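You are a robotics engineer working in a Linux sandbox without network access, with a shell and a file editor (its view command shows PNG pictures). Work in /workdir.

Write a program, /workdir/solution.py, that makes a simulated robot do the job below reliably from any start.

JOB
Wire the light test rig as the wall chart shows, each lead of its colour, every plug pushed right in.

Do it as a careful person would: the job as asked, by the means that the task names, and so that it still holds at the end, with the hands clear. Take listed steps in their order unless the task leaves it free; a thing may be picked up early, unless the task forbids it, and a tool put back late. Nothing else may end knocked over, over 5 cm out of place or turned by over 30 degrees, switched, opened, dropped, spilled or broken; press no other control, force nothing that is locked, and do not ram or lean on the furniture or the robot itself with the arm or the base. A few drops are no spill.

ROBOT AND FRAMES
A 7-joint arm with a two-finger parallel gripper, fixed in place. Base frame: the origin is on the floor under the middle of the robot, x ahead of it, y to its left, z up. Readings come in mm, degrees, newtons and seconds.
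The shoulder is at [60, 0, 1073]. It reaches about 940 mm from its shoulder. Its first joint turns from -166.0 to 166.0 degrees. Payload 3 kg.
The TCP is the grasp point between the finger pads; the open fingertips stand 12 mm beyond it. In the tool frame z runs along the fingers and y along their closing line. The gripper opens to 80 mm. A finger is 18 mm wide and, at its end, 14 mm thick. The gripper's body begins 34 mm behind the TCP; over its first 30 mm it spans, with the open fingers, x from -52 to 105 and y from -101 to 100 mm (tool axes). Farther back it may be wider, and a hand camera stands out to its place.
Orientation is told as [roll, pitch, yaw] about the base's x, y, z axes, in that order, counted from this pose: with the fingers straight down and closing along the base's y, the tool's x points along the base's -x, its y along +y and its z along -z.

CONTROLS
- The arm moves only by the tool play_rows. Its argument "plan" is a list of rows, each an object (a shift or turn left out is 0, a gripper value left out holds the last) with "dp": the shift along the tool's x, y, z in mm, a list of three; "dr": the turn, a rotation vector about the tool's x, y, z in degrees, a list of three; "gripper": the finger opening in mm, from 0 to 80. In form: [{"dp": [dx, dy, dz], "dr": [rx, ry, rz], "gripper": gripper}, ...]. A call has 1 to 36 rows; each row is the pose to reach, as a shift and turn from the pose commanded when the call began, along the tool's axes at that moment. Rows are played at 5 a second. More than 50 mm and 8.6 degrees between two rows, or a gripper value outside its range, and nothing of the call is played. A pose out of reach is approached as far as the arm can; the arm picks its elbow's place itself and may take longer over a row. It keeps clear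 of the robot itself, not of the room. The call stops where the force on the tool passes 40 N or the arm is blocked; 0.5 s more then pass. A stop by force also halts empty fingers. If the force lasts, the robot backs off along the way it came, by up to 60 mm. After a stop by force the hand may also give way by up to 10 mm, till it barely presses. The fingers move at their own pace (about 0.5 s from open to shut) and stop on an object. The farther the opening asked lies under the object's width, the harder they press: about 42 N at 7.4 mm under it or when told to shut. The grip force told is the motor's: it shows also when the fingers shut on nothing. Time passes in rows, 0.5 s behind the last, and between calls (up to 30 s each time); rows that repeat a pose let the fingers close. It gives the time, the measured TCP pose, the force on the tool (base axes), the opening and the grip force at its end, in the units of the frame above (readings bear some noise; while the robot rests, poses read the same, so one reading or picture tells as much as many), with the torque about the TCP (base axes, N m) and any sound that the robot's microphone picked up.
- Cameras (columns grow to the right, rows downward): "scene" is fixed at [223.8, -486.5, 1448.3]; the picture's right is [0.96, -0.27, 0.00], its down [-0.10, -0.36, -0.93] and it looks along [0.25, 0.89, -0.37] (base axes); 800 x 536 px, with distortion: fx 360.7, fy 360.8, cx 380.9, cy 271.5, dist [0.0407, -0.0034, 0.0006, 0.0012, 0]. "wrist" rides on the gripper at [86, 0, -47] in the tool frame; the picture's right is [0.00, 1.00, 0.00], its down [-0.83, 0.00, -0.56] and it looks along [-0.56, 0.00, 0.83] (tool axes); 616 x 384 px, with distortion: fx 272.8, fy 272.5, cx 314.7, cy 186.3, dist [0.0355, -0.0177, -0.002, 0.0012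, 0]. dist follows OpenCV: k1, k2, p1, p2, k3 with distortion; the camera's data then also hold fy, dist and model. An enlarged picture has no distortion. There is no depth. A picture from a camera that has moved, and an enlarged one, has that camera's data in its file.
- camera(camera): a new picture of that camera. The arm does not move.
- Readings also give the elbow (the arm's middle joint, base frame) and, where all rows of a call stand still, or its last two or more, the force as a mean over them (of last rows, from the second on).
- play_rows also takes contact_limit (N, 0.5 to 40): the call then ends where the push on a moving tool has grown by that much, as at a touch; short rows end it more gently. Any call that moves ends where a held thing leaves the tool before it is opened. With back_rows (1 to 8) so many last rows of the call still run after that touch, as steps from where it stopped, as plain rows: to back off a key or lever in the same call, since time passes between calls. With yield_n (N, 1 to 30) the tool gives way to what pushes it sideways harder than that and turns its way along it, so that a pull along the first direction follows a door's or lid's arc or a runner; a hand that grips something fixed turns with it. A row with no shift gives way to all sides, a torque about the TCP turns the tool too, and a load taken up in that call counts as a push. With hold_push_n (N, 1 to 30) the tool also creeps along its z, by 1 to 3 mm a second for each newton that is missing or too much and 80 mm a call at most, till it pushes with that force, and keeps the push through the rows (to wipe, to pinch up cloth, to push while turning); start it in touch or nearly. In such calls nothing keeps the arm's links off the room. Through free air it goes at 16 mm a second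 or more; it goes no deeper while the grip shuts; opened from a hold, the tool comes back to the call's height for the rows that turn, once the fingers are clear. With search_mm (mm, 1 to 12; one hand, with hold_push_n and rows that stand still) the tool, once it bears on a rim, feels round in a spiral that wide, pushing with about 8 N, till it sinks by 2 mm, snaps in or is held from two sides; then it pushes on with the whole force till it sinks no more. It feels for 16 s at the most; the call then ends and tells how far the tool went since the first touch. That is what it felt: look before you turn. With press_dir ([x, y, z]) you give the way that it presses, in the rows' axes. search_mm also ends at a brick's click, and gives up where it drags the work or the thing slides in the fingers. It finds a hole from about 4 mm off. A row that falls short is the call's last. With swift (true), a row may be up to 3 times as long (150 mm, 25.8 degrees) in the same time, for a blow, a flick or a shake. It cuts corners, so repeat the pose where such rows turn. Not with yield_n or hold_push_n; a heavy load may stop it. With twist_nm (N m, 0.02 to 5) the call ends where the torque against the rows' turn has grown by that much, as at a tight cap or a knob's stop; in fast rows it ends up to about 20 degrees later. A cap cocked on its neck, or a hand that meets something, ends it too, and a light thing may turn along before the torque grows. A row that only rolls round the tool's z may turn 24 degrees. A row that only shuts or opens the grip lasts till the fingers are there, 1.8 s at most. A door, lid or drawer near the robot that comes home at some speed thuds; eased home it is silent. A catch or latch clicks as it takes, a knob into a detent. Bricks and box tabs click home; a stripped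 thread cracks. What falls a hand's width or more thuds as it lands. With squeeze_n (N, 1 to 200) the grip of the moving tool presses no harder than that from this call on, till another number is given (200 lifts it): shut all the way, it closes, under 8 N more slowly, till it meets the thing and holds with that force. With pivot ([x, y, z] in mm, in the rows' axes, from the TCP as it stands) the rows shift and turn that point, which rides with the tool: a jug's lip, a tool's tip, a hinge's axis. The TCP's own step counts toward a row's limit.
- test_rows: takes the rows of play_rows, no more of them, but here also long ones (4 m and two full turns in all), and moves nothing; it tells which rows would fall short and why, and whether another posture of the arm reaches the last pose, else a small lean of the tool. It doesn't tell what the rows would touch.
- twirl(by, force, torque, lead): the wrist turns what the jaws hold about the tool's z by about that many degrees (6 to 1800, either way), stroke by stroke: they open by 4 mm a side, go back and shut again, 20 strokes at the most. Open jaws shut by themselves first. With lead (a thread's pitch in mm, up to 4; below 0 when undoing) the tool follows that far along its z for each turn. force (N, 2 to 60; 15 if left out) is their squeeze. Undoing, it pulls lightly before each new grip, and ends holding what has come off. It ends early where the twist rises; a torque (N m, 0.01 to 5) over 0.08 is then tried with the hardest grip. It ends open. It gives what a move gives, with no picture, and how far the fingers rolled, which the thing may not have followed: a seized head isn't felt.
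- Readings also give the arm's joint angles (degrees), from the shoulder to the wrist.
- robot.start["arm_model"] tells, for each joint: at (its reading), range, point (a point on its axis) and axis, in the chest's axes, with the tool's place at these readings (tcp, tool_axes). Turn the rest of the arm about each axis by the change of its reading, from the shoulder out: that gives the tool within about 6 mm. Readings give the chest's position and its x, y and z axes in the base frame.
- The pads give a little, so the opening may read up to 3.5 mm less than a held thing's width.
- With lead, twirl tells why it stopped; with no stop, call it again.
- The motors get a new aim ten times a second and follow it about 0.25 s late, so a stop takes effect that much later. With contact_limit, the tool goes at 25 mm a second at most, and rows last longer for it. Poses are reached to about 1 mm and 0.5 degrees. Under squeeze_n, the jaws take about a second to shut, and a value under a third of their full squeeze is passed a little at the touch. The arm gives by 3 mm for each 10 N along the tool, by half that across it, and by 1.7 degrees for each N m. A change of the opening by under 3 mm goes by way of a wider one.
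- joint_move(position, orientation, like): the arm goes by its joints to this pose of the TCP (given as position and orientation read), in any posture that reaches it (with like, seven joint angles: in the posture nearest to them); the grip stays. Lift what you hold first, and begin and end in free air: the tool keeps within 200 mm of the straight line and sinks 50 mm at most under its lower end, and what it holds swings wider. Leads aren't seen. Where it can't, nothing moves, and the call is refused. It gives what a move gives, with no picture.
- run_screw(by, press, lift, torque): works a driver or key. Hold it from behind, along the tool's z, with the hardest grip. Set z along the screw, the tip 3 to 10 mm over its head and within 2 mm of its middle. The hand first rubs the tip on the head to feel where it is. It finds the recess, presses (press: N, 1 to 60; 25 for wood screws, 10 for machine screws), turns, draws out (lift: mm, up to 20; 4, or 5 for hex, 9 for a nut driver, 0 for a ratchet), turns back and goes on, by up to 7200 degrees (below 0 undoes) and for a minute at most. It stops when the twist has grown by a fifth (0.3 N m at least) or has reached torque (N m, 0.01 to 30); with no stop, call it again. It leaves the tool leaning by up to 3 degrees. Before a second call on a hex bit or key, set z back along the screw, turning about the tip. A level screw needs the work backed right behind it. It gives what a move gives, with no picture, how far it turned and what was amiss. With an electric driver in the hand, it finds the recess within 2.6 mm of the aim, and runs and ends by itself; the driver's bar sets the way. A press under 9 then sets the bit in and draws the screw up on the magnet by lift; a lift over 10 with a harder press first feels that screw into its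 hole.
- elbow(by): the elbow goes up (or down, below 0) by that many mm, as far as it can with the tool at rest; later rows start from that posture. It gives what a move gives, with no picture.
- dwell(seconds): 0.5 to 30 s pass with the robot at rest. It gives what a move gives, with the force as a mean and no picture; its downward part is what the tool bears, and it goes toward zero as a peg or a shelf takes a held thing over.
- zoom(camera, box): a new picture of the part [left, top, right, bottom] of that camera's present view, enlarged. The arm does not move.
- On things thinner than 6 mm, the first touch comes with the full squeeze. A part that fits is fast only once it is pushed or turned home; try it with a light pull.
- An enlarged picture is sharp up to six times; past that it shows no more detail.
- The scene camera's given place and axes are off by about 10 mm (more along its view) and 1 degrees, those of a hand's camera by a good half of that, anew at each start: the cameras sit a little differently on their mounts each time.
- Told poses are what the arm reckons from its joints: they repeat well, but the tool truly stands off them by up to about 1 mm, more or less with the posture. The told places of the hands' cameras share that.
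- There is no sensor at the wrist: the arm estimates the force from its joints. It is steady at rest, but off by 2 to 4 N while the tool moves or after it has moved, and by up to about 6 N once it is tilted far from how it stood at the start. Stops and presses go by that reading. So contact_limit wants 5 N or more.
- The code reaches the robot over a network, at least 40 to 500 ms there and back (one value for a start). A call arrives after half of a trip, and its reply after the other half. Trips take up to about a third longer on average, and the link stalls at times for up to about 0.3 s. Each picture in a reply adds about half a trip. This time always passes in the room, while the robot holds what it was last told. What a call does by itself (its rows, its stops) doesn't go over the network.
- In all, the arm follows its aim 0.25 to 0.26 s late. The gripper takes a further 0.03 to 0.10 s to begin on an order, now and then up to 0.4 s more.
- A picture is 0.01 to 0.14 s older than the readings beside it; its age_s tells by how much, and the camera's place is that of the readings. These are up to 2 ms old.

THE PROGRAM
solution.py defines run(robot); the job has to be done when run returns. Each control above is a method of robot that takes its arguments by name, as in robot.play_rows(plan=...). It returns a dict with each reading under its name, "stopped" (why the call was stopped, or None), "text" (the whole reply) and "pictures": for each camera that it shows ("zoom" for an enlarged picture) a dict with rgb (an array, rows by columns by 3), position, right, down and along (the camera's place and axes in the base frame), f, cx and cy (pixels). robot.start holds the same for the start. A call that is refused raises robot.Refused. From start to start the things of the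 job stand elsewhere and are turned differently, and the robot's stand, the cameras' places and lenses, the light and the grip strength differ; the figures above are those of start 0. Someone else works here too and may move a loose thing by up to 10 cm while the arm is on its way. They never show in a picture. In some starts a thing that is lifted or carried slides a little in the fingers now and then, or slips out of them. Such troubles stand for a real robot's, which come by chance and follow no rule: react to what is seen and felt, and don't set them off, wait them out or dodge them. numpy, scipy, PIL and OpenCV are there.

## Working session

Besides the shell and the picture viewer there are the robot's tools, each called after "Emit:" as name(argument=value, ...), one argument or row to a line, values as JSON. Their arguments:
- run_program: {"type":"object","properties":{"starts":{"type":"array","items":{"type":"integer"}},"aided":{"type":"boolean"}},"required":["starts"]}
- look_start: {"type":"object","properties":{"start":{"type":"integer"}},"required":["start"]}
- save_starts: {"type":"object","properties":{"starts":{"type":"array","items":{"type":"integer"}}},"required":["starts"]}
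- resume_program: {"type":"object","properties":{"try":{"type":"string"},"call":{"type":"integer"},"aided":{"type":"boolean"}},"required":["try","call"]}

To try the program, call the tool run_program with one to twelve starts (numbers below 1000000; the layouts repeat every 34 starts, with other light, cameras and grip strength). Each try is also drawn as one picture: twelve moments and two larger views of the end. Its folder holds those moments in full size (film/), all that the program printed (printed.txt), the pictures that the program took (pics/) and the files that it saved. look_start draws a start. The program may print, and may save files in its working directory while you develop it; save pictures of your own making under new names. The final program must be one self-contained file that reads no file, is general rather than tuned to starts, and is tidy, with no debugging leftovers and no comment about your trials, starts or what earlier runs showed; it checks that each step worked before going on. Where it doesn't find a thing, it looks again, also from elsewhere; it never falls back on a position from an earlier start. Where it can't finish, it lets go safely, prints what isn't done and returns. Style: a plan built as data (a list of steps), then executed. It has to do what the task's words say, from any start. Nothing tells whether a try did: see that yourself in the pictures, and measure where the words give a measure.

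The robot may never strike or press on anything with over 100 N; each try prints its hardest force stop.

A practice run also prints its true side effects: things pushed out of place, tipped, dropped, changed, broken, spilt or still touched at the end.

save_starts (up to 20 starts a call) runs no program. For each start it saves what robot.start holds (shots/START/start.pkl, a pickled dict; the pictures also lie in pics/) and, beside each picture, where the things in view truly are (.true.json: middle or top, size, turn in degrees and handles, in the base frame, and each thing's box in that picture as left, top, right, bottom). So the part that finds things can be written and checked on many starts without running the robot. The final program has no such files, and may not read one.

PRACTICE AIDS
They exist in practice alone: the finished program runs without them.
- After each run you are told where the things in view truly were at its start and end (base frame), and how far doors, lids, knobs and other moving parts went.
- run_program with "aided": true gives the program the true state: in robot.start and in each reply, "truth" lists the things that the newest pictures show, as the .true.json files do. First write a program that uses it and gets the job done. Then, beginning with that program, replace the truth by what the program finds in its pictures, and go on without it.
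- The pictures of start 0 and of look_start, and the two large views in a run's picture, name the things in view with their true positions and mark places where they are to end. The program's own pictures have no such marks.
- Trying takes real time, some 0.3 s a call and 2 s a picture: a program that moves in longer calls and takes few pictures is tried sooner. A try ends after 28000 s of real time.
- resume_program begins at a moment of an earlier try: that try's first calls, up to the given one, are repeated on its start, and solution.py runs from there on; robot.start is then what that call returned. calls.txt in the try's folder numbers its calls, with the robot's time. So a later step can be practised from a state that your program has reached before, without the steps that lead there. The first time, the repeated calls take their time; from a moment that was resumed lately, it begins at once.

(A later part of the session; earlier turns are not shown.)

```bash
cd /workdir && cat src/40_bench.py src/50_grasp.py
```

```text
# ---------------------------------------------------------------- seeing the leads

def patch(along, across):
    """Spots that fill a rectangle of a plug's own plane, and its mirror image beyond the axis."""
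    spots = np.add.outer(*(np.linspace(a, b, int((b - a) / 2.5) + 2) * k for (a, b), k in ((along, 1), (across, 1j))))
    return np.r_[spots.ravel(), spots.ravel().conj()]


# What a plug shows and what it does not: weight, paint (else its own colour), spots.
PLUG_LOOKS = [(1.0, None, patch((-13, 13), (1, 6))), (-0.5, None, patch((-13, 13), (8.5, 10.5))),
              (-0.3, None, patch((15.5, 18), (1, 6))), (-0.3, None, patch((-21, -17), (5.5, 7.5))),
              (0.4, "black", patch((-23, -16), (0.5, 2))), (-0.3, "black", patch((16, 22), (0.5, 2))),
              (0.2, None, patch((-29, -26), (0.5, 1))), (-2.0, "bare", patch((-11, 11), (0.5, 5.5)))]
REAR_LOOKS = [(0.5, None, patch((-14.5, -12), (4, 6))), (-0.4, None, patch((-20.5, -18), (5, 7))),
              (0.5, "black", patch((-23, -18), (0.5, 2))), (0.2, None, patch((-30, -27), (0.5, 1)))]
BENCH_MAP = np.add.outer(1j * np.arange(BENCH_FRONT, 0), np.arange(BENCH_LEFT, BENCH_RIGHT))
FIT_STAGES = [(4, np.arange(0, 360, 15)), (4, np.r_[-8:9:8, 164:197:8]), (1.5, np.arange(-12, 13, 4)),
              (0.5, np.arange(-3, 4))]


@dataclass(eq=False)
class Plug:
    """A plug's middle and the way that its tip points, as complex numbers s + n j; it may dip its tip."""
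    colour: str
    spot: complex
    way: complex
    likeness: float = 0.0
    socket: str = None
    dip: float = 0.0

    @property
    def tail(self):
        return self.spot - self.way * PLUG_LENGTH / 2

    def overlaps(self, other):
        mine, theirs = (plug.spot + plug.way * np.arange(-12, 13, 3) for plug in (self, other))
        return np.abs(mine[:, None] - theirs).min() < 9


class TopView:
    """A picture redrawn as a map of the bench with 1 mm cells, and split by the leads' colours."""

    def __init__(self, view, rig):
        self.view, self.rig, self.corner = view, rig, BENCH_MAP[0, 0]
        self.nadir = rig.spot_of(view.place)
        points = rig.at(BENCH_MAP, PLUG_RADIUS)
        self.seen = cv2.erode(view.sample(points, view.unhidden()), disc(3), borderValue=0).astype(np.float32)
        rgb = view.sample(points)
        rgb[self.seen == 0] = np.median(rgb[self.seen > 0], axis=0)
        ground = cv2.resize(cv2.medianBlur(rgb[::3, ::3].copy(), 21), rgb.shape[1::-1])
        ratio = rgb / cv2.GaussianBlur(ground.astype(np.float32) + 1, (0, 0), 5)
        tint = purity(ratio)
        matt = cv2.morphologyEx(ratio.max(-1), cv2.MORPH_OPEN, disc(2))
        paints = [*np.moveaxis((tint - 0.06) / (0.5, 0.22, 0.33), -1, 0),
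                  (0.65 - matt) / 0.3 - 6 * np.maximum(tint.max(-1) - 0.06, 0)]
        self.paint = {colour: np.clip(paint, 0, 1) * self.seen for colour, paint in zip(COLOURS, paints)}
        self.paint["bare"] = (np.max(list(self.paint.values()), 0) < 0.35).astype(np.float32)

    def read(self, layer, spots):
        cells = np.asarray(spots) - self.corner
        return ndimage.map_coordinates(layer, [cells.imag.ravel(), cells.real.ravel()], order=1).reshape(cells.shape)

    def lowered(self, spots, z=SOCKET_Z):
        """Where raised things show on this map."""
        height = self.rig.local(self.view.place)[2]
        return self.nadir + (spots - self.nadir) * (height - PLUG_RADIUS) / (height - z)

    def socket_plug(self, due):
        """A plug that is due in a socket, as its rear shows; its likeness is low if the socket is empty."""
        spots = due.spot + np.add.outer(np.arange(-2, 2.1, 1.0), 1j * np.arange(-11, 5, 0.5)).ravel()
        scores = sum(weight * self.read(self.paint[paint or due.colour], self.lowered(spots[:, None] + 1j * shape))
                     .mean(1) for weight, paint, shape in REAR_LOOKS)
        return replace(due, spot=spots[scores.argmax()], likeness=scores.max())

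    def as_shown(self, plug):
        """The plug, put where its cable begins on this map."""
        return replace(plug, spot=self.lowered(plug.tail) + plug.spot - plug.tail) if plug.socket else plug

    def likeness(self, colour, spots, ways):
        return sum(weight * self.read(self.paint[paint or colour], spots[:, None] + ways[:, None] * shape).mean(1)
                   for weight, paint, shape in PLUG_LOOKS)

    def fit(self, colour, spot):
        """The plug near a spot that is most like what the map shows."""
        way = 1.0
        for shift, turns in FIT_STAGES:
            steps = shift * np.arange(-2, 3)
            a, b, turn = (grid.ravel() for grid in np.meshgrid(steps, steps[1:-1], turns))
            ways = way * np.exp(1j * np.radians(turn))
            spots = spot + ways * (a + 1j * b)
            scores = self.likeness(colour, spots, ways)
            spot, way = spots[scores.argmax()], ways[scores.argmax()]
        return Plug(colour, spot, way, scores.max())

    def dip(self, side_view, plug):
        """How far its cable tips a plug onto its nose: the slope at which this map and one from aside agree."""
        def mismatch(dip, aside):
            heights = PLUG_RADIUS + (PLUG_BODY / 2 - shape.real) * np.tan(np.radians(dip))
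            mine, theirs = (top.read(top.paint[plug.colour], top.lowered(plug.spot + plug.way * (shape + off), heights))
                            for top, off in ((self, 0), (side_view, 1j * aside)))
            return np.mean((mine - theirs) ** 2) + (aside ** 2 + abs(dip) / 4) / 1000

        shape = np.add.outer(np.arange(-36, PLUG_BODY / 2, 1.5), 1j * np.arange(-11, 11.1, 0.5)).ravel()
        return min(itertools.product(range(-6, 33, 2), np.arange(-2.5, 2.6, 0.5)), key=lambda fit: mismatch(*fit))[0]

    def plugs(self, colour, reach):
        """The loose plugs of a colour within `reach` to either side of the camera."""
        depth = cv2.distanceTransform((self.paint[colour] > 0.4).astype(np.uint8), cv2.DIST_L2, 5)
        depth[np.abs((BENCH_MAP - self.nadir).real) > reach] = 0
        found = []
        while depth.max() > 4:
            row, column = np.unravel_index(depth.argmax(), depth.shape)
            found.append(self.fit(colour, BENCH_MAP[row, column]))
            middle = found[-1].spot - self.corner
            for x, y in ((column, row), (middle.real, middle.imag)):
                cv2.circle(depth, (int(x), int(y)), 9, 0, -1)
        return found

    def cable(self, colour):
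        """Masks of the thin lines of a colour, and of what may hide such lines."""
        drawn = (self.paint[colour] > 0.45).astype(np.uint8)
        hidden = np.max([self.seen == 0, cv2.morphologyEx(drawn, cv2.MORPH_OPEN, disc(5))]
                        + [self.paint[other] > 0.3 for other in COLOURS if other != colour], 0)
        hidden = cv2.dilate(hidden.astype(np.uint8), disc(2)) > 0
        return (drawn > 0) & ~hidden, hidden

    def follow(self, plug, length):
        """Step by step, the likeliest courses of a plug's cable, with their last ways and their costs."""
        drawn, hidden = self.cable(plug.colour)
        off = np.minimum((ndimage.distance_transform_edt(~drawn) / 3) ** 2, np.where(hidden, 0.4, 1.2)) - 0.6
        turns = np.radians([-160, -45, -32, -22, -15, -9, -4, 0, 4, 9, 15, 22, 32, 45, 160, 180])
        courses, ways = np.array([[self.as_shown(plug).tail]]), np.array([-plug.way])
        bends = costs = np.zeros(1)
        for _ in range(int(length / CABLE_STEP)):
            ways = ways[:, None] * np.exp(1j * turns)
            spots = courses[:, -1:] + ways * CABLE_STEP
            costs = (costs[:, None] + 0.9 + self.read(off, spots) + self.read(off, spots + ways * CABLE_STEP) / 2
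                     + np.minimum(2 * turns ** 2 + 4 * (turns - bends[:, None]) ** 2, 4)).ravel()
            spots, ways, order = spots.ravel(), ways.ravel(), costs.argsort()
            cells = np.round(spots / 2.5) + 1000 * np.round(np.angle(ways) / 0.2)
            kept = order[np.sort(np.unique(cells[order], return_index=True)[1])[:600]]
            courses, bends = np.c_[courses[kept // len(turns)], spots[kept]], turns[kept % len(turns)]
            ways, costs = ways[kept], costs[kept]
            yield courses, ways, costs

    def course(self, plug, length):
        """The likeliest course of a plug's cable, and where along it the cable shows."""
        *_, (courses, _, _) = self.follow(plug, length)
        near = cv2.dilate(self.cable(plug.colour)[0].astype(np.float32), disc(1.5))
        return courses[0], self.read(near, courses[0]) > 0.5

    def links(self, plugs):
        """For each two plugs, how unlike one cable the best course between them is, and that course."""
        best = {}
        for plug in plugs:
            due = CABLE_LENGTHS[plug.colour]
            for courses, ways, costs in self.follow(plug, due + 80):
                misfit = max(abs(CABLE_STEP * (courses.shape[1] - 1) - due) - 35, 0) / 8
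                for other in plugs:
                    arrival = costs + misfit + np.abs(courses[:, -1] - self.as_shown(other).tail) / 3 \
                        + 2 * np.abs(ways - other.way)
                    best[frozenset((plug, other))] = min(
                        best.get(frozenset((plug, other)), (np.inf, None)), (arrival.min(), courses[arrival.argmin()]),
                        key=lambda link: link[0])
        return best

    def covered(self, colour, courses):
        """The area of a colour's cable that lies along some courses."""
        along = np.zeros(self.seen.shape, np.uint8)
        for cells in (course - self.corner for course in courses):
            cv2.polylines(along, [np.c_[cells.real, cells.imag].round().astype(np.int32)], False, 1, 9)
        return np.sum(self.cable(colour)[0] * along, dtype=int)


def hanging_cables(tops):
    """A map of the cables that two top views agree on only at some height over the bench."""
    def shared(masks, z):
        cells = [(top.lowered(BENCH_MAP, z) - top.corner).astype(np.complex64) for top in tops]
        return np.bitwise_and(*(cv2.remap(mask, cell.real, cell.imag, cv2.INTER_NEAREST)
                                for mask, cell in zip(masks, cells)))

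    drawn = [np.stack([top.paint[colour] > 0.45 for colour in COLOURS], -1).astype(np.uint8) for top in tops]
    lying = cv2.dilate(shared(drawn, 2) | shared(drawn, PLUG_RADIUS), disc(5))
    return np.max([shared([mask & ~lying for mask in drawn], z) for z in range(14, 60, 4)], (0, 3))


class Twins:
    """Keeps track of which ends belong together where two leads share a colour.

    A guess has a cost, four ends (two of one lead, then two of the other) and for each end a leeway,
    which tells how readily it may have moved since.
    """
    STILL, DRAGGED = 12.0, 50.0

    def __init__(self):
        self.guesses, self.stirred = [(0.0, (None,) * 4, (self.STILL,) * 4)], True

    def note(self, plug, moved):
        """Take in that the hand puts a plug somewhere else, which may drag its mate along."""
        for k, (cost, ends, leeways) in enumerate(self.guesses):
            for i in (i for i, end in enumerate(ends) if end is plug):
                self.guesses[k] = (cost, ends[:i] + (moved,) + ends[i + 1:],
                                   leeways[:i ^ 1] + (self.DRAGGED,) + leeways[(i ^ 1) + 1:])
                self.stirred = True

    @staticmethod
    def drift(old, new, leeway):
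        if old is None or new is None:
            return 0.0
        if new.socket:
            return 50.0 * (new.socket != old.socket)
        return min(abs(new.spot - old.spot) + 25 * abs(new.way - old.way), 150) / leeway

    @staticmethod
    def side_by_side(a, b):
        """Whether two plugs lie as the ends of one lead do when it is laid out folded."""
        across = (b.spot - a.spot) / a.way
        apart = abs(across.imag) + 1j * across.real
        return not (a.socket or b.socket) and abs(a.way - b.way) < 0.3 and abs(apart - 52) < 12

    def looks(self, pairing, links, top):
        """How badly a pairing fits the picture."""
        whole = [pair for pair in pairing if None not in pair]
        shown = sum(top.covered(next(iter(pair)).colour, [links[pair][1] for pair in whole]) for pair in whole[:1])
        return sum(min(links[pair][0], 20) - 8 * self.side_by_side(*pair) for pair in whole) - shown / 50

    def pairs(self, ends, top):
        """Sort the ends now seen into two leads."""
        steps = [(sum(map(self.drift, before, order, leeways)), cost, before, order)
                 for order in itertools.permutations((ends + [None] * 4)[:4]) for cost, before, leeways in self.guesses]
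        links = top.links(ends) if self.stirred or min(step[0] for step in steps) > 3 else None
        best = {}
        for drift, cost, before, order in sorted(steps, key=lambda step: step[0] + step[1]):
            pairing = frozenset((frozenset(order[:2]), frozenset(order[2:])))
            if pairing not in best:
                best[pairing] = (cost + drift + (self.looks(pairing, links, top) if links else 0),
                                 tuple(new or old for new, old in zip(order, before)), (self.STILL,) * 4)
        self.guesses, self.stirred = sorted(best.values(), key=lambda guess: guess[0]), False
        likeliest = self.guesses[0][1]
        return [[end for end in pair if end in ends] for pair in (likeliest[:2], likeliest[2:])]


class Survey:
    """The plugs in the sockets and on the bench, and the room between the leads, from top views."""

    def __init__(self, tops, seats):
        self.tops, self.read = tops, tops[0].read
        found = [max((top.socket_plug(due) for top in tops if abs((top.nadir - due.spot).real) < 175),
                     key=lambda plug: plug.likeness) for due in seats]
        self.inserted = [plug for plug in found if plug.likeness > 0.45]
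        sighted = [(plug.likeness - abs(plug.spot - top.nadir) / 2000, plug)
                   for top in tops for colour in COLOURS for plug in top.plugs(colour, 175)
                   if not any(plug.overlaps(top.as_shown(other)) for other in self.inserted)]
        self.loose = []
        for _, plug in sorted(sighted, key=lambda sighting: -sighting[0]):
            if plug.likeness > 0.55 and not any(plug.overlaps(other) for other in self.loose):
                self.loose.append(plug)
        nearest = np.argmin([np.abs((BENCH_MAP - top.nadir).real) + 1000 * (1 - top.seen) for top in tops], 0)
        self.cover = {colour: np.choose(nearest, [top.paint[colour] > least for top in tops]).astype(np.float32)
                      for colour, least in zip(COLOURS, (0.4, 0.4, 0.4, 0.75))}
        self.clutter = np.max(list(self.cover.values()), 0)
        self.bodies, self.hanging = np.zeros((2, *BENCH_MAP.shape), np.float32)
        for pair in zip(tops, tops[1:]):
            self.hanging[hanging_cables(pair) > 0] = 1
        for plug in self.loose:
            ends = [plug.spot + plug.way * along - tops[0].corner for along in (-8, 8)]
            cv2.line(self.bodies, *((round(end.real), round(end.imag)) for end in ends), 1.0, 11)
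        self.room = cv2.distanceTransform((self.clutter + self.bodies == 0).astype(np.uint8), cv2.DIST_L2, 5)

    def top_over(self, spot):
        return min(self.tops, key=lambda top: abs(top.nadir - spot))

    def foreign(self, plug, spots):
        """How many of some spots show other things: cables beside the plug, cables across it, and other plugs."""
        own = (spots - plug.spot) / plug.way
        on_plug = (np.abs(own.imag) < np.interp(own.real, (-30, -18, 17, 17.1), (6, 10, 10, 4), left=0)) \
            & (own.real < PLUG_LENGTH / 2 + 2)
        on_body = (np.abs(own.imag) < 5) & (np.abs(own.real) < 10)
        across = sum(self.read(self.cover[colour], spots[on_body if colour == "black" else on_plug]).sum()
                     for colour in COLOURS if colour != plug.colour)
        return np.array([self.read(self.clutter, spots[~on_plug]).sum(), across,
                         self.read(self.bodies, spots[~on_plug]).sum()])
# ---------------------------------------------------------------- choosing grasps

FINGER_REACH, FINGER_WIDTH, FINGER_THICKNESS = 12.0, 18.0, 14.0
PLUGGING_LEAN = 16.0                  # keeps the hand off the bulbs and the camera off the bench
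PLUGGING_ALONG = -6.0                 # the fingers hold the rear of the plug's body
WRIST_RANGE = (-108.0, 198.0)         # the hand's headings, counted from the arm's own direction
LOW, RAISED = 0.7, 4.7                # the fingertips' heights; raised ones pass over a cable
PLUG_WIDTHS, CABLE_WIDTHS = (11.0, 14.2), (0.8, 6.0)
HOVER, DRAG_COST = 130.0, 4.0


def lattice(low, high, pitch=14.0):
    return np.array(list(itertools.product(*(np.linspace(a, b, int((b - a) / pitch) + 2)
                                             for a, b in zip(low, high)))))


# The hand in tool axes: its body, the block on its front, the camera and the wrist.
HAND = np.vstack([lattice((-28, -101, -100), (28, 101, -34)), lattice((-52, -16, -77), (-29, 16, -43)),
                  lattice((30, -18, -75), (105, 18, -43)), lattice((-50, -50, -270), (50, 50, -100), 40)])
FINGER = np.vstack([corners((-9, 0, -10), (9, FINGER_THICKNESS, FINGER_REACH)), corners((-10, 0, -34), (10, 26, -25))])

# What stands about, in the rig frame: the boxes, the knob, the bulbs, the wall and what adjoins the bench.
FIXTURES = [((-378, 0, 0), (315, WALL, 77)), ((-250, 20, 0), (-210, 60, 90)), ((72, 20, 0), (302, 60, 142)),
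            ((-900, WALL, 0), (900, WALL + 200, 900)), ((BENCH_RIGHT + 6, -500, 0), (900, WALL, 100))]


@dataclass
class Grasp:
    """How the hand is put on a plug. Facing 1 has the camera over the cable, -1 over the tip.

    `along` is the place gripped, in the plug's own plane; behind its tail that is a piece of its cable,
    which runs the way `bend`.
    """
    plug: Plug
    facing: int
    lean: float
    along: complex
    aside: float = 0.0
    skew: float = 0.0
    lift: float = LOW
    gap: float = 6.0
    bend: complex = 1.0
    cost: float = 0.0

    @property
    def on_cable(self):
        return abs(self.along) > PLUG_LENGTH / 2

    @property
    def piece(self):
        """What comes between the fingers."""
        if not self.on_cable:
            return self.plug
        return Plug(self.plug.colour, self.plug.spot + self.plug.way * self.along, self.plug.way * self.bend)

    @property
    def opening(self):
        skew, radius = np.radians(abs(self.skew)), 3.0 if self.on_cable else PLUG_RADIUS
        return 2 * radius / np.cos(skew) + FINGER_WIDTH * np.tan(skew) + 2 * (self.gap + abs(self.aside))

    @property
    def over_axis(self):
        lean = np.radians(abs(self.lean))
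        return FINGER_REACH * np.cos(lean) + FINGER_WIDTH / 2 * np.sin(lean) + self.lift - PLUG_RADIUS

    @property
    def height(self):
        """The TCP's height over the bench. A plug that dips rests on the front edge of its body."""
        tipped = (PLUG_BODY / 2 - self.along.real) * np.sin(np.radians(self.plug.dip))
        return self.over_axis + tipped + (SOCKET_Z if self.plug.socket else PLUG_RADIUS)

    @property
    def way(self):
        return self.piece.way * self.facing * np.exp(1j * np.radians(self.skew))

    @property
    def spot(self):
        """Where the TCP goes. Skewed fingers push a plug ahead as they line it up, so they start farther forward."""
        along = self.along + self.over_axis * np.sin(np.radians(self.plug.dip)) \
            + (0 if self.on_cable else abs(self.skew) / 10)
        return self.plug.spot + self.plug.way * along + 1j * self.way * self.aside

    def fits(self, width):
        """Whether shut fingers stand as far apart as this grasp should leave them."""
        least, most = CABLE_WIDTHS if self.on_cable else PLUG_WIDTHS
        return least < width < most

    def holding(self, plug):
        """The same hold once the fingers have lined the plug up, with the plug somewhere else."""
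        return replace(self, plug=plug, aside=0.0, skew=0.0, gap=5.0)

    def likeness(self, other):
        """1 for much the same grasp, less for one near by."""
        apart = abs(self.plug.spot + self.plug.way * self.along - other.plug.spot - other.plug.way * other.along)
        return 1.0 if apart < 6 and self.lift == other.lift else 0.3 * (apart < 25)


def natural_swing(plug, goal, anchor):
    """The turn that points a plug at the boxes without ever pointing it back along its own lead."""
    direct = np.angle(1j / plug.way, deg=True)
    now, then = plug.spot - anchor, goal - anchor
    swing = np.angle(then / now, deg=True) + np.angle(1j / then, deg=True) - np.angle(plug.way / now, deg=True)
    return float(direct if abs(direct) < 100 else swing)


class Planner:
    """Finds grasps and resting places that the wrist can reach and that leave the hand clear."""

    def __init__(self, arm, rig, survey, close_survey, misses):
        self.arm, self.rig, self.misses = arm, rig, misses
        self.survey, self.hanging = close_survey or survey, survey.hanging
        self.blocks = np.array(FIXTURES + [((plug.spot.real - 8, -42, 30), (plug.spot.real + 8, 0, 51))
                                           for plug in survey.inserted], float)

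    def pose(self, grasp):
        """The hand's pose for a grasp, with the heading as the wrist would wind to it."""
        place = self.rig.at(grasp.spot, grasp.height)
        middle = self.arm.azimuth(place) + np.mean(WRIST_RANGE)
        return Pose(place, middle + wrap(self.rig.heading_of(grasp.way) - middle), grasp.lean - grasp.plug.dip)

    def clear(self, pose, opening):
        finger = FINGER + (0, opening / 2, 0)
        points = self.rig.local(pose.place + np.vstack([HAND, finger, finger * (1, -1, 1)]) @ pose.axes.T)[:, None]
        return np.maximum(self.blocks[:, 0] - points, points - self.blocks[:, 1]).max(-1).min() > 4

    def reachable(self, pose, spare=0.0):
        winding = pose.heading - self.arm.azimuth(pose.place)
        return WRIST_RANGE[0] + spare <= winding <= WRIST_RANGE[1] - spare \
            and STRETCH_RANGE[0] < self.arm.stretch(pose) < STRETCH_RANGE[1]

    def feasible(self, grasp, spare=0.0):
        pose = self.pose(grasp)
        return self.reachable(pose.shifted(HOVER * UP), spare) and self.clear(pose, grasp.opening)

    def in_the_way(self, grasp):
        """A cost for the things that the fingers would land on or sweep up."""
        reach = grasp.opening / 2 + FINGER_THICKNESS + 1
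        zone = grasp.spot + grasp.way * np.add.outer(np.arange(-12, 13, 1.5), 1j * np.arange(-reach, reach, 1.5))
        weights = (0.012 if grasp.lift >= RAISED else 0.32, 0.32, 1.0)
        return self.survey.foreign(grasp.piece, zone) @ weights + 0.15 * self.survey.read(self.hanging, zone).sum()

    def way_out(self, grasp):
        """The shift that draws a plug's tip from its socket, or from under a cable, before it is lifted."""
        back = -bearing(self.rig.heading_of(grasp.plug.way))
        if grasp.plug.socket:
            return 40 * back
        zone = np.add.outer(np.arange(12, 30.0), 1j * np.arange(-13, 14.0))
        if grasp.on_cable or self.survey.foreign(grasp.plug, grasp.plug.spot + grasp.plug.way * zone).sum() < 10:
            return np.zeros(3)
        return back * next((far for far in (30, 20, 10) if self.clear(self.pose(grasp).shifted(far * back), 14)), 0)

    def best(self, grasps, extra):
        """The cheapest feasible one of some grasps, or None. Those like a grasp that has failed cost more."""
        def cost(grasp):
            odd = (abs(grasp.skew) + abs(grasp.aside)) / 30 + (6 - grasp.gap) / 20 + (grasp.lift - LOW) / 6
            return odd + self.in_the_way(grasp) + 5 * sum(map(grasp.likeness, self.misses)) + extra(grasp)

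        rated = [replace(grasp, cost=cost(grasp)) for grasp in grasps if grasp.opening <= 80]
        return next((grasp for grasp in sorted(rated, key=lambda grasp: grasp.cost) if self.feasible(grasp)), None)

    def for_plugging(self, plug, swing, curl_cost):
        def extra(grasp):
            return curl_cost * (abs(self.rig.heading - self.pose(grasp).heading - swing) > 180)

        styles = itertools.product((0, -8, 8, -16, 16), (0, -10, 10, -20, 20), (LOW, RAISED), (6, 3))
        return self.best((Grasp(plug, 1, PLUGGING_LEAN, PLUGGING_ALONG, *style) for style in styles), extra)

    def for_shifting(self, plug, swing):
        """A grasp to lay the plug somewhere handier; at need one that only drags it out by its cable."""
        def extra(grasp):
            if grasp.on_cable:
                return DRAG_COST + abs(grasp.along) / 80
            pose = self.pose(grasp)
            end = pose.heading + swing - self.arm.azimuth(pose.place)
            return abs(grasp.along) / 30 + max(WRIST_RANGE[0] - 75 - end, end - WRIST_RANGE[1] - 75, 0) / 20

        course, shown = self.survey.top_over(plug.spot).course(plug, 130)
        course = (course - plug.spot) / plug.way
        pieces = [(course[i], np.exp(1j * np.angle(course[i - 1] - course[i + 1])))
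                  for i in range(3, len(course) - 3, 2) if shown[i] and abs(course[i]) > 36]
        grasps = [Grasp(plug, facing, 0.0, along, skew=skew, gap=4.0, bend=bend)
                  for facing, (along, bend), skew in itertools.product((1, -1), pieces, (0, -25, 25, -50, 50))]
        styles = itertools.product((0, -7, 7, 14), (0, -14, 14, -27, 27), (0, -15, 15, -30, 30), (LOW, RAISED))
        return self.best(grasps + [Grasp(plug, facing, 0.0, *style, gap=4.5) for style in styles for facing in (1, -1)],
                         extra)

    def resting_spots(self, move, near):
        """Spots where a plug may be laid, each with a cost; best is free room near a given spot."""
        spots = np.add.outer(np.arange(BENCH_LEFT + 60, BENCH_RIGHT - 110, 15.0),
                             1j * np.arange(BENCH_FRONT + 60, -90, 15.0)).ravel()
        costs = np.maximum(40 - self.survey.read(self.survey.room, spots), 0) / 12 \
            + np.abs(spots - near) / 200 + np.abs(spots - move.goal.spot) / 400 \
            + np.maximum(-200 - spots.imag, 0) / 50 \
            + np.maximum(np.abs(spots - move.anchor) - CABLE_LENGTHS[move.plug.colour] + 100, 0) / 15 \
            + np.maximum(70 - np.abs(spots - move.anchor), 0) / 25
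        return spots, costs

    def laid_for_plugging(self, move):
        """The hold in which to lay the held plug down, turned so far that it can be taken up for plugging."""
        grasp, hand = move.grasp, self.arm.pose
        swing = move.swing - (hand.heading - self.pose(grasp).heading) - grasp.skew
        spots, costs = self.resting_spots(move, grasp.plug.spot + self.rig.spot_of(hand.place) - grasp.spot)
        options = [(cost + abs(abs(left) - 45) / 120, spot, left) for cost, spot in zip(costs, spots)
                   for left in np.arange(0, abs(swing) + 15, 15.0) * np.sign(swing)]
        for _, spot, left in sorted(options, key=lambda option: option[0]):
            laid = grasp.holding(Plug(grasp.plug.colour, spot, 1j * np.exp(-1j * np.radians(left))))
            if abs(self.pose(laid).heading - hand.heading - (swing - left)) < 90 and self.feasible(laid) \
                    and self.feasible(Grasp(laid.plug, 1, PLUGGING_LEAN, PLUGGING_ALONG), 20):
                return laid
        return grasp

    def dragged_out(self, move):
        """The hold in which to leave the held cable, drawn away from its plug and not turned."""
        grasp, plug = move.grasp, move.plug
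        pull = (grasp.spot - plug.spot) / abs(grasp.spot - plug.spot)
        spots, costs = self.resting_spots(move, plug.spot)
        held = spots + grasp.spot - plug.spot
        costs += np.abs(spots - plug.spot - 70 * pull) / 40 + np.maximum(BENCH_FRONT + 25 - held.imag, 0) / 10 \
            + np.maximum(np.abs(held - move.anchor) + abs(grasp.along) - CABLE_LENGTHS[plug.colour] + 70, 0) / 10
        holds = (replace(grasp, plug=replace(plug, spot=spot)) for spot in spots[costs.argsort()])
        return next((hold for hold in holds if self.feasible(hold)
                     and abs(self.pose(hold).heading - self.arm.pose.heading) < 90), grasp)
```

```bash
cd /workdir && cat src/60_job.py
```

```text
# ---------------------------------------------------------------- the job

SEATED_OUT = 12.5                     # how far a seated plug's middle stands before the boxes
CARRY_OUT, CARRY_Z, CLEAR_Z = 170.0, 115.0, 165.0
SHIFT_COST, STUCK_COST = 1.5, 40.0
MOVES_PER_LEAD, ROUNDS = 8, 3

# Places of the hand camera in the rig frame, with its turn from the rig's heading and its tilt.
SOCKET_LOOKS = [(120, -170, 215, 0, 44), (-130, -170, 215, 0, 44), (-290, -170, 215, -40, 42),
                (-100, -150, 225, -40, 25), (170, -150, 225, 40, 25), (-60, -150, 215, 40, 42)]
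CHART_LOOKS = [(-40, -190, 330, 0, 70), (0, -210, 290, 0, 76), (-90, -220, 340, 0, 66)]
BENCH_LOOKS = [(-260, -172, 380, 0, 12), (-20, -172, 380, 0, 12), (220, -172, 380, 0, 12)]
# How far the camera stands behind a plug, its height and its tilt; the later ones suit plugs near the robot.
CLOSE_LOOKS = [(18, 225, 26), (55, 222, 35), (90, 210, 44)]
SIDE_STEPS = (135, -135, 95, -95)
# The tries to push a held plug in: how far it is taken to dip, and how far out and how high it is carried first.
# A long, low way draws its own cable from before the socket.
PUSH_TRIES = [(0, CARRY_OUT, CARRY_Z), (0, 280, 70), (9, 280, 70)]


@dataclass
class Move:
    """One plug's way toward its goal. Its cable ends at the anchor; its lead's sockets lie `span` apart."""
    plug: Plug
    goal: Plug
    anchor: complex
    span: float = 0.0
    swing: float = 0.0
    cost: float = 0.0
    grasp: Grasp = None
    plugs_in: bool = False


@dataclass
class Effort:
    """What a lead has taken since one of its plugs last went in."""
    shifts: int = 0
    misses: tuple = ()
    trouble: Trouble = None


class Wiring:
    """What is known of the rig and its leads, and the ways to look at them and to handle them."""

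    def __init__(self, robot):
        self.robot, self.arm = robot, Arm(robot)
        self.eye, self.rest = Eye(self.arm), self.arm.pose
        self.rig = self.survey = self.held = None
        self.sockets, self.sightings, self.leads, self.twins = dict(SOCKETS), [], [], Twins()
        self.ends, self.filled, self.presses, self.fresh, self.effort = {}, set(), Counter(), False, Effort()

    # ---- looking

    def look_at_pose(self, pose):
        too_far = max(self.arm.stretch(pose) + 15 - STRETCH_RANGE[1], 0)
        self.arm.go(pose.shifted(-too_far * bearing(self.arm.azimuth(pose.place))), opening=80)
        self.arm.straighten()
        return self.eye.look()

    def look_from(self, s, n, z, turn, tilt):
        return self.look_at_pose(self.eye.pose_for(self.rig.world(s, n, z), self.rig.heading + turn, tilt))

    def room_views(self):
        yield from (View(picture) for picture in self.robot.start["pictures"].values())
        for azimuth in (70, 25, -20, -65):
            place = self.arm.shoulder + 380 * bearing(azimuth) + 80 * UP
            yield self.look_at_pose(self.eye.pose_for(place, azimuth, 45))
            yield View(self.robot.camera(camera="scene")["pictures"]["scene"])

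    def find_rig(self):
        for view in self.room_views():
            for self.rig in rig_guesses(view, self.arm.shoulder)[:1]:
                closer = rig_guesses(self.look_from(SOCKETS["green IN"], -230, 340, 0, 40), self.arm.shoulder)
                if closer:
                    self.rig = replace(closer[0], heading=wrap(closer[0].heading))
                    return
        raise Trouble("the rig is not to be seen")

    def fit_rig(self, height, doubt):
        level = replace(self.rig, origin=np.r_[self.rig.origin[:2], height])
        self.rig, self.sockets, self.eye.mount, misfit = adjust(self.sightings, level, self.eye.mount, doubt)
        return misfit

    def find_sockets(self):
        for look in SOCKET_LOOKS * 2:
            view = self.look_from(*look)
            frames, slack, least = ([self.rig], 25, 4) if self.sightings else (frames_about(self.rig), 60, 5)
            marks = max((socket_marks(view, frame, slack) for frame in frames), key=len)
            if len(marks) >= least:
                self.sightings.append((view, marks))
                if self.fit_rig(USUAL_BENCH_HEIGHT, 5) > 1:
                    self.sightings.clear()
                if len(self.sightings) >= len(SOCKET_LOOKS):
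                    return
        if len(self.sightings) < 3:
            raise Trouble("the sockets are not to be made out")

    def read_chart(self):
        for look in CHART_LOOKS:
            self.leads = sorted(charted_leads(self.look_from(*look), self.rig),
                                key=lambda lead: SOCKETS[lead.sockets[1]])
            if self.leads:
                return
        raise Trouble("the chart is not to be read")

    def look_over_bench(self, aside=0.0):
        near = self.rig.spot_of(self.arm.pose.place).real
        looks = BENCH_LOOKS if near < BENCH_LOOKS[1][0] else BENCH_LOOKS[::-1]
        seats = [self.seated(lead.colour, socket) for lead in self.leads for socket in lead.sockets
                 if socket in self.filled]
        self.survey = Survey([TopView(self.look_from(s + aside, *rest), self.rig) for s, *rest in looks], seats)
        for colour in {lead.colour for lead in self.leads}:
            self.sort_ends([lead for lead in self.leads if lead.colour == colour])
        self.fresh = True

    def sort_ends(self, leads):
        """Share the likeliest plugs of one colour out among the chart's leads of that colour."""
        ends = sorted((plug for plug in self.survey.inserted + self.survey.loose if plug.colour == leads[0].colour),
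                      key=lambda plug: -plug.likeness - 0.4 * bool(plug.socket))[:2 * len(leads)]
        groups = [ends] * len(leads)
        if len(leads) == 2 and ends:
            groups = self.twins.pairs(ends, self.survey.top_over(np.mean([end.spot for end in ends])))
            groups.sort(key=lambda group: sum(end.spot.real / len(group) for end in group))
        shares = [dict(zip(leads, order)) for order in itertools.permutations(groups)]
        self.ends.update(min(shares, key=lambda share: sum(end.socket not in (None, *lead.sockets)
                                                           for lead in leads for end in share[lead])))

    def feel_bench(self):
        """Touch a free spot of the bench: its height settles those of the plugs and the sockets."""
        self.look_over_bench()
        spots = np.add.outer(np.arange(-250, 200, 10.0), 1j * np.arange(BENCH_FRONT + 35, -100, 10.0)).ravel()
        spot = spots[np.argmax(np.minimum(self.survey.read(self.survey.room, spots), 70) - np.abs(spots + 150j) / 20)]
        touch = Pose(self.rig.at(spot, FINGER_REACH), self.rig.heading)
        self.arm.go(touch.shifted(100 * UP), touch.shifted(10 * UP), opening=20)
        reached = self.arm.move(touch.shifted(-8 * UP), step=0.7, contact_limit=6)
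        height = self.arm.pose.place[2] - FINGER_REACH
        self.arm.go(touch.shifted(100 * UP))
        if reached or abs(height - self.rig.origin[2]) > 6:
            raise Trouble("the bench was not felt where it was seen")
        self.fit_rig(height, 0.1)
        self.look_over_bench()

    # ---- choosing

    def seated(self, colour, socket):
        """A plug as it stands when pushed right into a socket."""
        return Plug(colour, complex(self.sockets[socket], -SEATED_OUT), 1j, socket=socket)

    def is_home(self, lead, plug):
        """Whether a plug sits in one of its sockets as deep as the others; each press lessens the doubt."""
        if plug.socket not in lead.sockets:
            return False
        out = np.median([other.spot.imag for other in self.survey.inserted]) - plug.spot.imag
        return out < 1.75 + 0.7 * self.presses[plug.socket]

    def is_wired(self, lead):
        return sum(self.is_home(lead, plug) for plug in self.ends[lead]) == 2

    def handiest_order(self):
        """The order in which a lead is least likely to be in the way of another one's plugs."""
        def threat(lead, later):
            """What a wired lead would cover of a later one, and how far that one hems it in now."""
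            left, right = (self.seated(lead.colour, socket).tail for socket in lead.sockets)
            span = abs(right - left)
            depth = 0.42 * np.sqrt(CABLE_LENGTHS[lead.colour] ** 2 - span ** 2)
            spots = np.array([plug.spot for plug in self.ends[later]], complex) - (left + right) / 2
            bight = np.hypot(spots.real / (span / 2 + 15), spots.imag / depth)
            hemmed = sum(min(planner.in_the_way(Grasp(plug, 1, PLUGGING_LEAN, PLUGGING_ALONG)) / 10, 1)
                         for plug in self.ends[lead]
                         if any(abs(plug.spot - other.spot) < 130 for other in self.ends[later]))
            return np.clip(1 - np.abs(spots) * (1 - 1 / bight) / 70, 0, 1).sum() + hemmed

        planner = self.planner()
        threats = {pair: threat(*pair) for pair in itertools.permutations(self.leads, 2)}
        return min(itertools.permutations(self.leads),
                   key=lambda order: sum(threats[pair] for pair in itertools.combinations(order, 2)))

    def planner(self, close_survey=None):
        return Planner(self.arm, self.rig, self.survey, close_survey, self.effort.misses)

    def rate(self, planner, move, effort):
        """Settle a move's grasp. The more often the lead has been shifted, the tighter a grasp may be."""
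        swing = natural_swing(move.plug, move.goal.spot - 40j, move.anchor)
        shift_cost = SHIFT_COST * (1 + effort.shifts)
        direct = planner.for_plugging(move.plug, swing, 1 + move.span / 100)
        options = [(direct.cost, direct, True) if direct else (STUCK_COST, None, False)]
        if not direct or direct.cost > shift_cost:
            shift = planner.for_shifting(move.plug, swing)
            options += [(shift_cost + shift.cost, shift, False)] if shift else []
        cost, grasp, plugs_in = min(options, key=lambda option: option[0])
        return replace(move, cost=cost, swing=swing, grasp=grasp, plugs_in=plugs_in)

    def choose_move(self, lead):
        """The next move: plugs that sit amiss are seen to first, then the lead's plugs go toward their sockets."""
        for other in self.leads:
            for plug in self.ends[other]:
                stray = plug.socket not in (None, *other.sockets)
                if stray or other is lead and plug.socket and not self.is_home(lead, plug):
                    plug.spot = complex(self.sockets[plug.socket], min(plug.spot.imag - 2, -SEATED_OUT))
                    grasp = Grasp(plug, 1, PLUGGING_LEAN, PLUGGING_ALONG, gap=4.0)
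                    return Move(plug, plug, plug.tail, grasp=grasp, plugs_in=not stray)
        planner, ends, options = self.planner(), self.ends[lead], []
        goals = [self.seated(lead.colour, socket) for socket in lead.sockets]
        span = abs(goals[1].spot - goals[0].spot)
        for plug, (goal, other) in itertools.product(ends, itertools.permutations(goals)):
            mate = next((end for end in ends if end is not plug), other)
            if plug.socket or mate.socket == goal.socket:
                continue
            move, later = self.rate(planner, Move(plug, goal, mate.tail, span), self.effort), 0.6
            stretch = abs(mate.tail - goal.tail)
            if not mate.socket and stretch < CABLE_LENGTHS[lead.colour] - 50:
                later = min(self.rate(planner, Move(mate, other, goal.tail, span), Effort()).cost, 5)
            options.append((move.cost + 0.8 * later + stretch / 2000, move))
        if not options:
            raise Trouble("a plug is not to be seen")
        return min(options, key=lambda option: option[0])[1]

    def look_closer(self, move):
        """Look at the plug from near by, with the wrist already wound, and settle the move."""
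        plug, grasp, heading = move.plug, move.grasp, self.planner().pose(move.grasp).heading
        rear = grasp.piece.spot + grasp.way * min(((plug.spot - grasp.piece.spot) / grasp.way).real, 0)
        poses = [self.eye.pose_for(self.rig.at(rear - back * grasp.way, z), heading, tilt)
                 for back, z, tilt in CLOSE_LOOKS]
        pose = max(poses, key=lambda pose: min(self.arm.stretch(pose), 310))
        top = TopView(self.look_at_pose(pose), self.rig)
        seen = top.fit(plug.colour, plug.spot)
        if seen.likeness < 0.45 or abs(seen.spot - plug.spot) > 12 or abs(seen.way - plug.way) > 0.4:
            raise Trouble("the plug no longer lies where it was seen")
        plug.spot, plug.way = seen.spot, seen.way
        planner = self.planner(Survey([top], []))
        move = self.rate(planner, move, self.effort)
        if move.plugs_in:
            move.grasp.plug = replace(plug, dip=self.look_from_aside(planner, pose, top, plug))
        return planner, move

    def look_from_aside(self, planner, pose, top, plug):
        """How far the plug dips; a slight dip does no harm and is taken as none."""
        left = bearing(pose.heading + 90)
        poses = [aside for aside in (pose.shifted(step * left) for step in SIDE_STEPS)
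                 if planner.reachable(aside) and planner.clear(aside.shifted(25 * self.rig.axes[1] - 25 * UP), 80)]
        dip = top.dip(TopView(self.look_at_pose(poses[0]), self.rig), plug) if poses else 0
        return min(dip, 24) if dip > 4 else 0

    # ---- handling

    def rise(self):
        """Take the empty hand up; just above the plugs it opens wide, so that nothing stays wedged in it."""
        start, (_, n, z) = self.arm.pose, self.rig.local(self.arm.pose.place)
        if z < CLEAR_Z - 5:
            back = -self.rig.axes[1] * np.clip(n + 50, 0, 30)
            self.arm.go(start.shifted(0.4 * back + 18 * UP))
            self.arm.grip(np.clip(self.arm.width, PLUG_LENGTH + 6, 80))
            self.arm.go(start.shifted(back + 45 * UP), start.shifted(back + (CLEAR_Z - z) * UP))

    def take_hold(self, planner, grasp):
        """Grip a plug or its cable, and tell the grasp that came of it. Fingers that meet a cable stay above it."""
        pose = planner.pose(grasp)
        self.arm.go(pose.shifted(HOVER * UP), pose.shifted(24 * UP), opening=grasp.opening, step=30)
        self.arm.move(pose, step=3, contact_limit=7)
        short = self.arm.pose.place[2] - pose.place[2]
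        if short > 1.5:
            if grasp.lift + short > RAISED or grasp.on_cable:
                raise Trouble("a finger came down on something")
            grasp = replace(grasp, lift=RAISED)
            self.arm.go(planner.pose(grasp))
        if not grasp.fits(self.arm.grip(0)):
            raise Trouble(f"the fingers closed to {self.arm.width:.1f} mm, not on what they were to grip")
        return grasp

    def pick(self, planner, move):
        grasp = self.take_hold(planner, move.grasp)
        self.held, out = replace(move, grasp=grasp), planner.way_out(grasp)
        start = planner.pose(grasp).shifted(0 if grasp.plug.socket else 2 * UP)
        self.arm.go(start, start.shifted(out), start.shifted(out + (14 if grasp.on_cable else 30) * UP),
                    step=5 if grasp.plug.socket else 12)
        self.check_hold()

    def check_hold(self):
        if not self.held.grasp.fits(self.arm.width):
            raise Trouble("the lead slipped in the fingers")

    def carry(self, goal, out=CARRY_OUT, height=CARRY_Z):
        """Turn the held plug over the open bench, with slack in its cable, and bring it over a pose."""
        def within_reach(spot):
            reach = max(CABLE_LENGTHS[move.plug.colour] - 100, abs(there - move.anchor))
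            return move.anchor + (spot - move.anchor) * min(1, reach / abs(spot - move.anchor))

        move, start = self.held, self.arm.pose
        here, there = (self.rig.spot_of(pose.place) for pose in (start, goal))
        middle = within_reach(complex((here + there).real / 2, min((here + there).imag / 2, -out)))
        self.arm.go(replace(start, place=self.rig.at(within_reach(here), height)),
                    Pose(self.rig.at(middle, height), start.heading + 0.7 * (goal.heading - start.heading), goal.lean),
                    replace(goal, place=self.rig.at(there, height)), step=25)
        self.check_hold()

    def lay_down(self):
        planner, move = self.planner(), self.held
        laid = planner.dragged_out(move) if move.grasp.on_cable else planner.laid_for_plugging(move)
        pose = planner.pose(laid)
        self.twins.note(move.plug, laid.plug)
        if not laid.on_cable:
            self.carry(pose)
        self.arm.go(pose.shifted(18 * UP), step=12 if laid.on_cable else 25)
        self.arm.move(pose.shifted(0.5 * UP), step=3, contact_limit=7)
        self.let_go()

    def let_go(self):
        self.arm.grip(np.clip(self.arm.width + 10, 2 * PLUG_RADIUS + 10, 80))
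        self.held = None
        self.rise()

    def push(self, force, **options):
        """Push toward the boxes; tells whether a plug was heard to snap in."""
        inward = self.arm.axes.T @ self.rig.axes[1]
        reply = self.arm.play([{}] * 10, hold_push_n=force, press_dir=inward.tolist(), **options)
        return "snap" in reply.get("heard", "")

    def push_in(self, dip, out, height):
        """Bring the held plug to its socket and feel it in; tells whether it snapped in."""
        inward = self.rig.axes[1]
        home = self.planner().pose(self.held.grasp.holding(replace(self.held.goal, dip=-dip)))
        self.carry(home.shifted(-65 * inward), out, height)
        self.arm.go(home.shifted(-35 * inward + 20 * UP), home.shifted(-22 * inward), step=15)
        self.arm.move(home.shifted(4 * inward), step=2.5, contact_limit=6)
        early = "snap" in self.arm.reply.get("heard", "")
        if self.push(20, search_mm=5) or early or self.push(26, search_mm=5):
            return True
        self.arm.go(home.shifted(-45 * inward), step=10)
        return False

    def press_home(self, planner, move):
        self.presses[move.plug.socket] += 1
        self.take_hold(planner, move.grasp)
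        self.push(20)
        self.let_go()

    def insert(self):
        if not any(self.push_in(*attempt) for attempt in PUSH_TRIES):
            raise Trouble("the plug did not snap in")
        self.filled.add(self.held.goal.socket)
        self.twins.note(self.held.plug, self.held.goal)
        self.let_go()

    def lower(self):
        """Bring whatever the fingers have caught down over the open bench, so that it does not fall."""
        s, n, z = self.rig.local(self.arm.pose.place)
        if z > 40 and self.arm.width > CABLE_WIDTHS[0]:
            self.arm.move(*(replace(self.arm.pose, place=self.rig.world(s, min(n, -130), height))
                            for height in (z, 35)), step=10, contact_limit=12)

    def recover(self):
        """Free the hand after a trouble; what it still holds is laid on the bench."""
        with suppress(Trouble):
            if self.held:
                self.check_hold()
                self.lay_down()
        with suppress(Trouble):
            if self.held:
                self.twins.note(self.held.plug, None)
                self.lower()
        with suppress(Trouble):
            self.let_go()

    def withdraw(self):
        self.arm.go(self.rest, opening=80)

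    def wire(self, lead):
        """Move the lead's plugs until both are seen in their sockets."""
        self.effort = Effort()
        for count in range(MOVES_PER_LEAD + 1):
            move = None
            try:
                if not self.fresh:
                    self.look_over_bench(aside=(35, 0, -35)[count % 3] if self.effort.trouble else 0)
                if self.is_wired(lead):
                    return
                if count == MOVES_PER_LEAD:
                    break
                self.fresh = False
                planner, move = self.planner(), self.choose_move(lead)
                if move.grasp and not move.plug.socket:
                    planner, move = self.look_closer(move)
                if not move.grasp:
                    raise Trouble("the hand has no room at the plug")
                if move.plugs_in and move.plug.socket:
                    self.press_home(planner, move)
                elif move.plugs_in:
                    self.pick(planner, move)
                    self.insert()
                else:
                    self.pick(planner, move)
                    self.lay_down()
                self.effort = Effort(0 if move.plugs_in else self.effort.shifts + 1)
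            except Trouble as trouble:
                print(f"{lead}: {trouble}; looking again")
                missed = (move.grasp,) if move and move.grasp else ()
                self.effort = Effort(self.effort.shifts, self.effort.misses + missed, trouble)
                self.recover()
        raise Trouble("its plugs are not both in their sockets")


# ---------------------------------------------------------------- the plan

@dataclass
class Step:
    """An entry of the plan. Its action raises Trouble unless it sees or feels that it has worked."""
    aim: str
    action: Callable
    tries: int = 1
    vital: bool = False


def preparation_plan(job):
    return [Step("find the rig", job.find_rig, 2, vital=True),
            Step("locate the sockets", job.find_sockets, 2, vital=True),
            Step("read the chart", job.read_chart, 2, vital=True),
            Step("feel the bench's height", job.feel_bench, 3, vital=True)]


def wiring_plan(job):
    """The later rounds check each lead again, and mend what was left undone or has been disturbed."""
    return [*(Step(f"plug in the {lead}", partial(job.wire, lead)) for lead in job.handiest_order() * ROUNDS),
            Step("draw the hand back", job.withdraw, 2)]


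def execute(plan, job):
    """Carry the steps out in turn; tells whether all the vital ones worked."""
    for step in plan:
        for _ in range(step.tries):
            try:
                step.action()
                break
            except Trouble as trouble:
                print(f"Could not {step.aim}: {trouble}")
                if job.rig:
                    job.recover()
        else:
            if step.vital:
                return False
    return True


def run(robot):
    job = Wiring(robot)
    if not execute(preparation_plan(job), job):
        print("Not done: no lead is wired.")
        return
    execute(wiring_plan(job), job)
    undone = [str(lead) for lead in job.leads if not job.is_wired(lead)]
    print(f"Not done: the {', the '.join(undone)}." if undone else "The rig is wired as the chart shows.")
```

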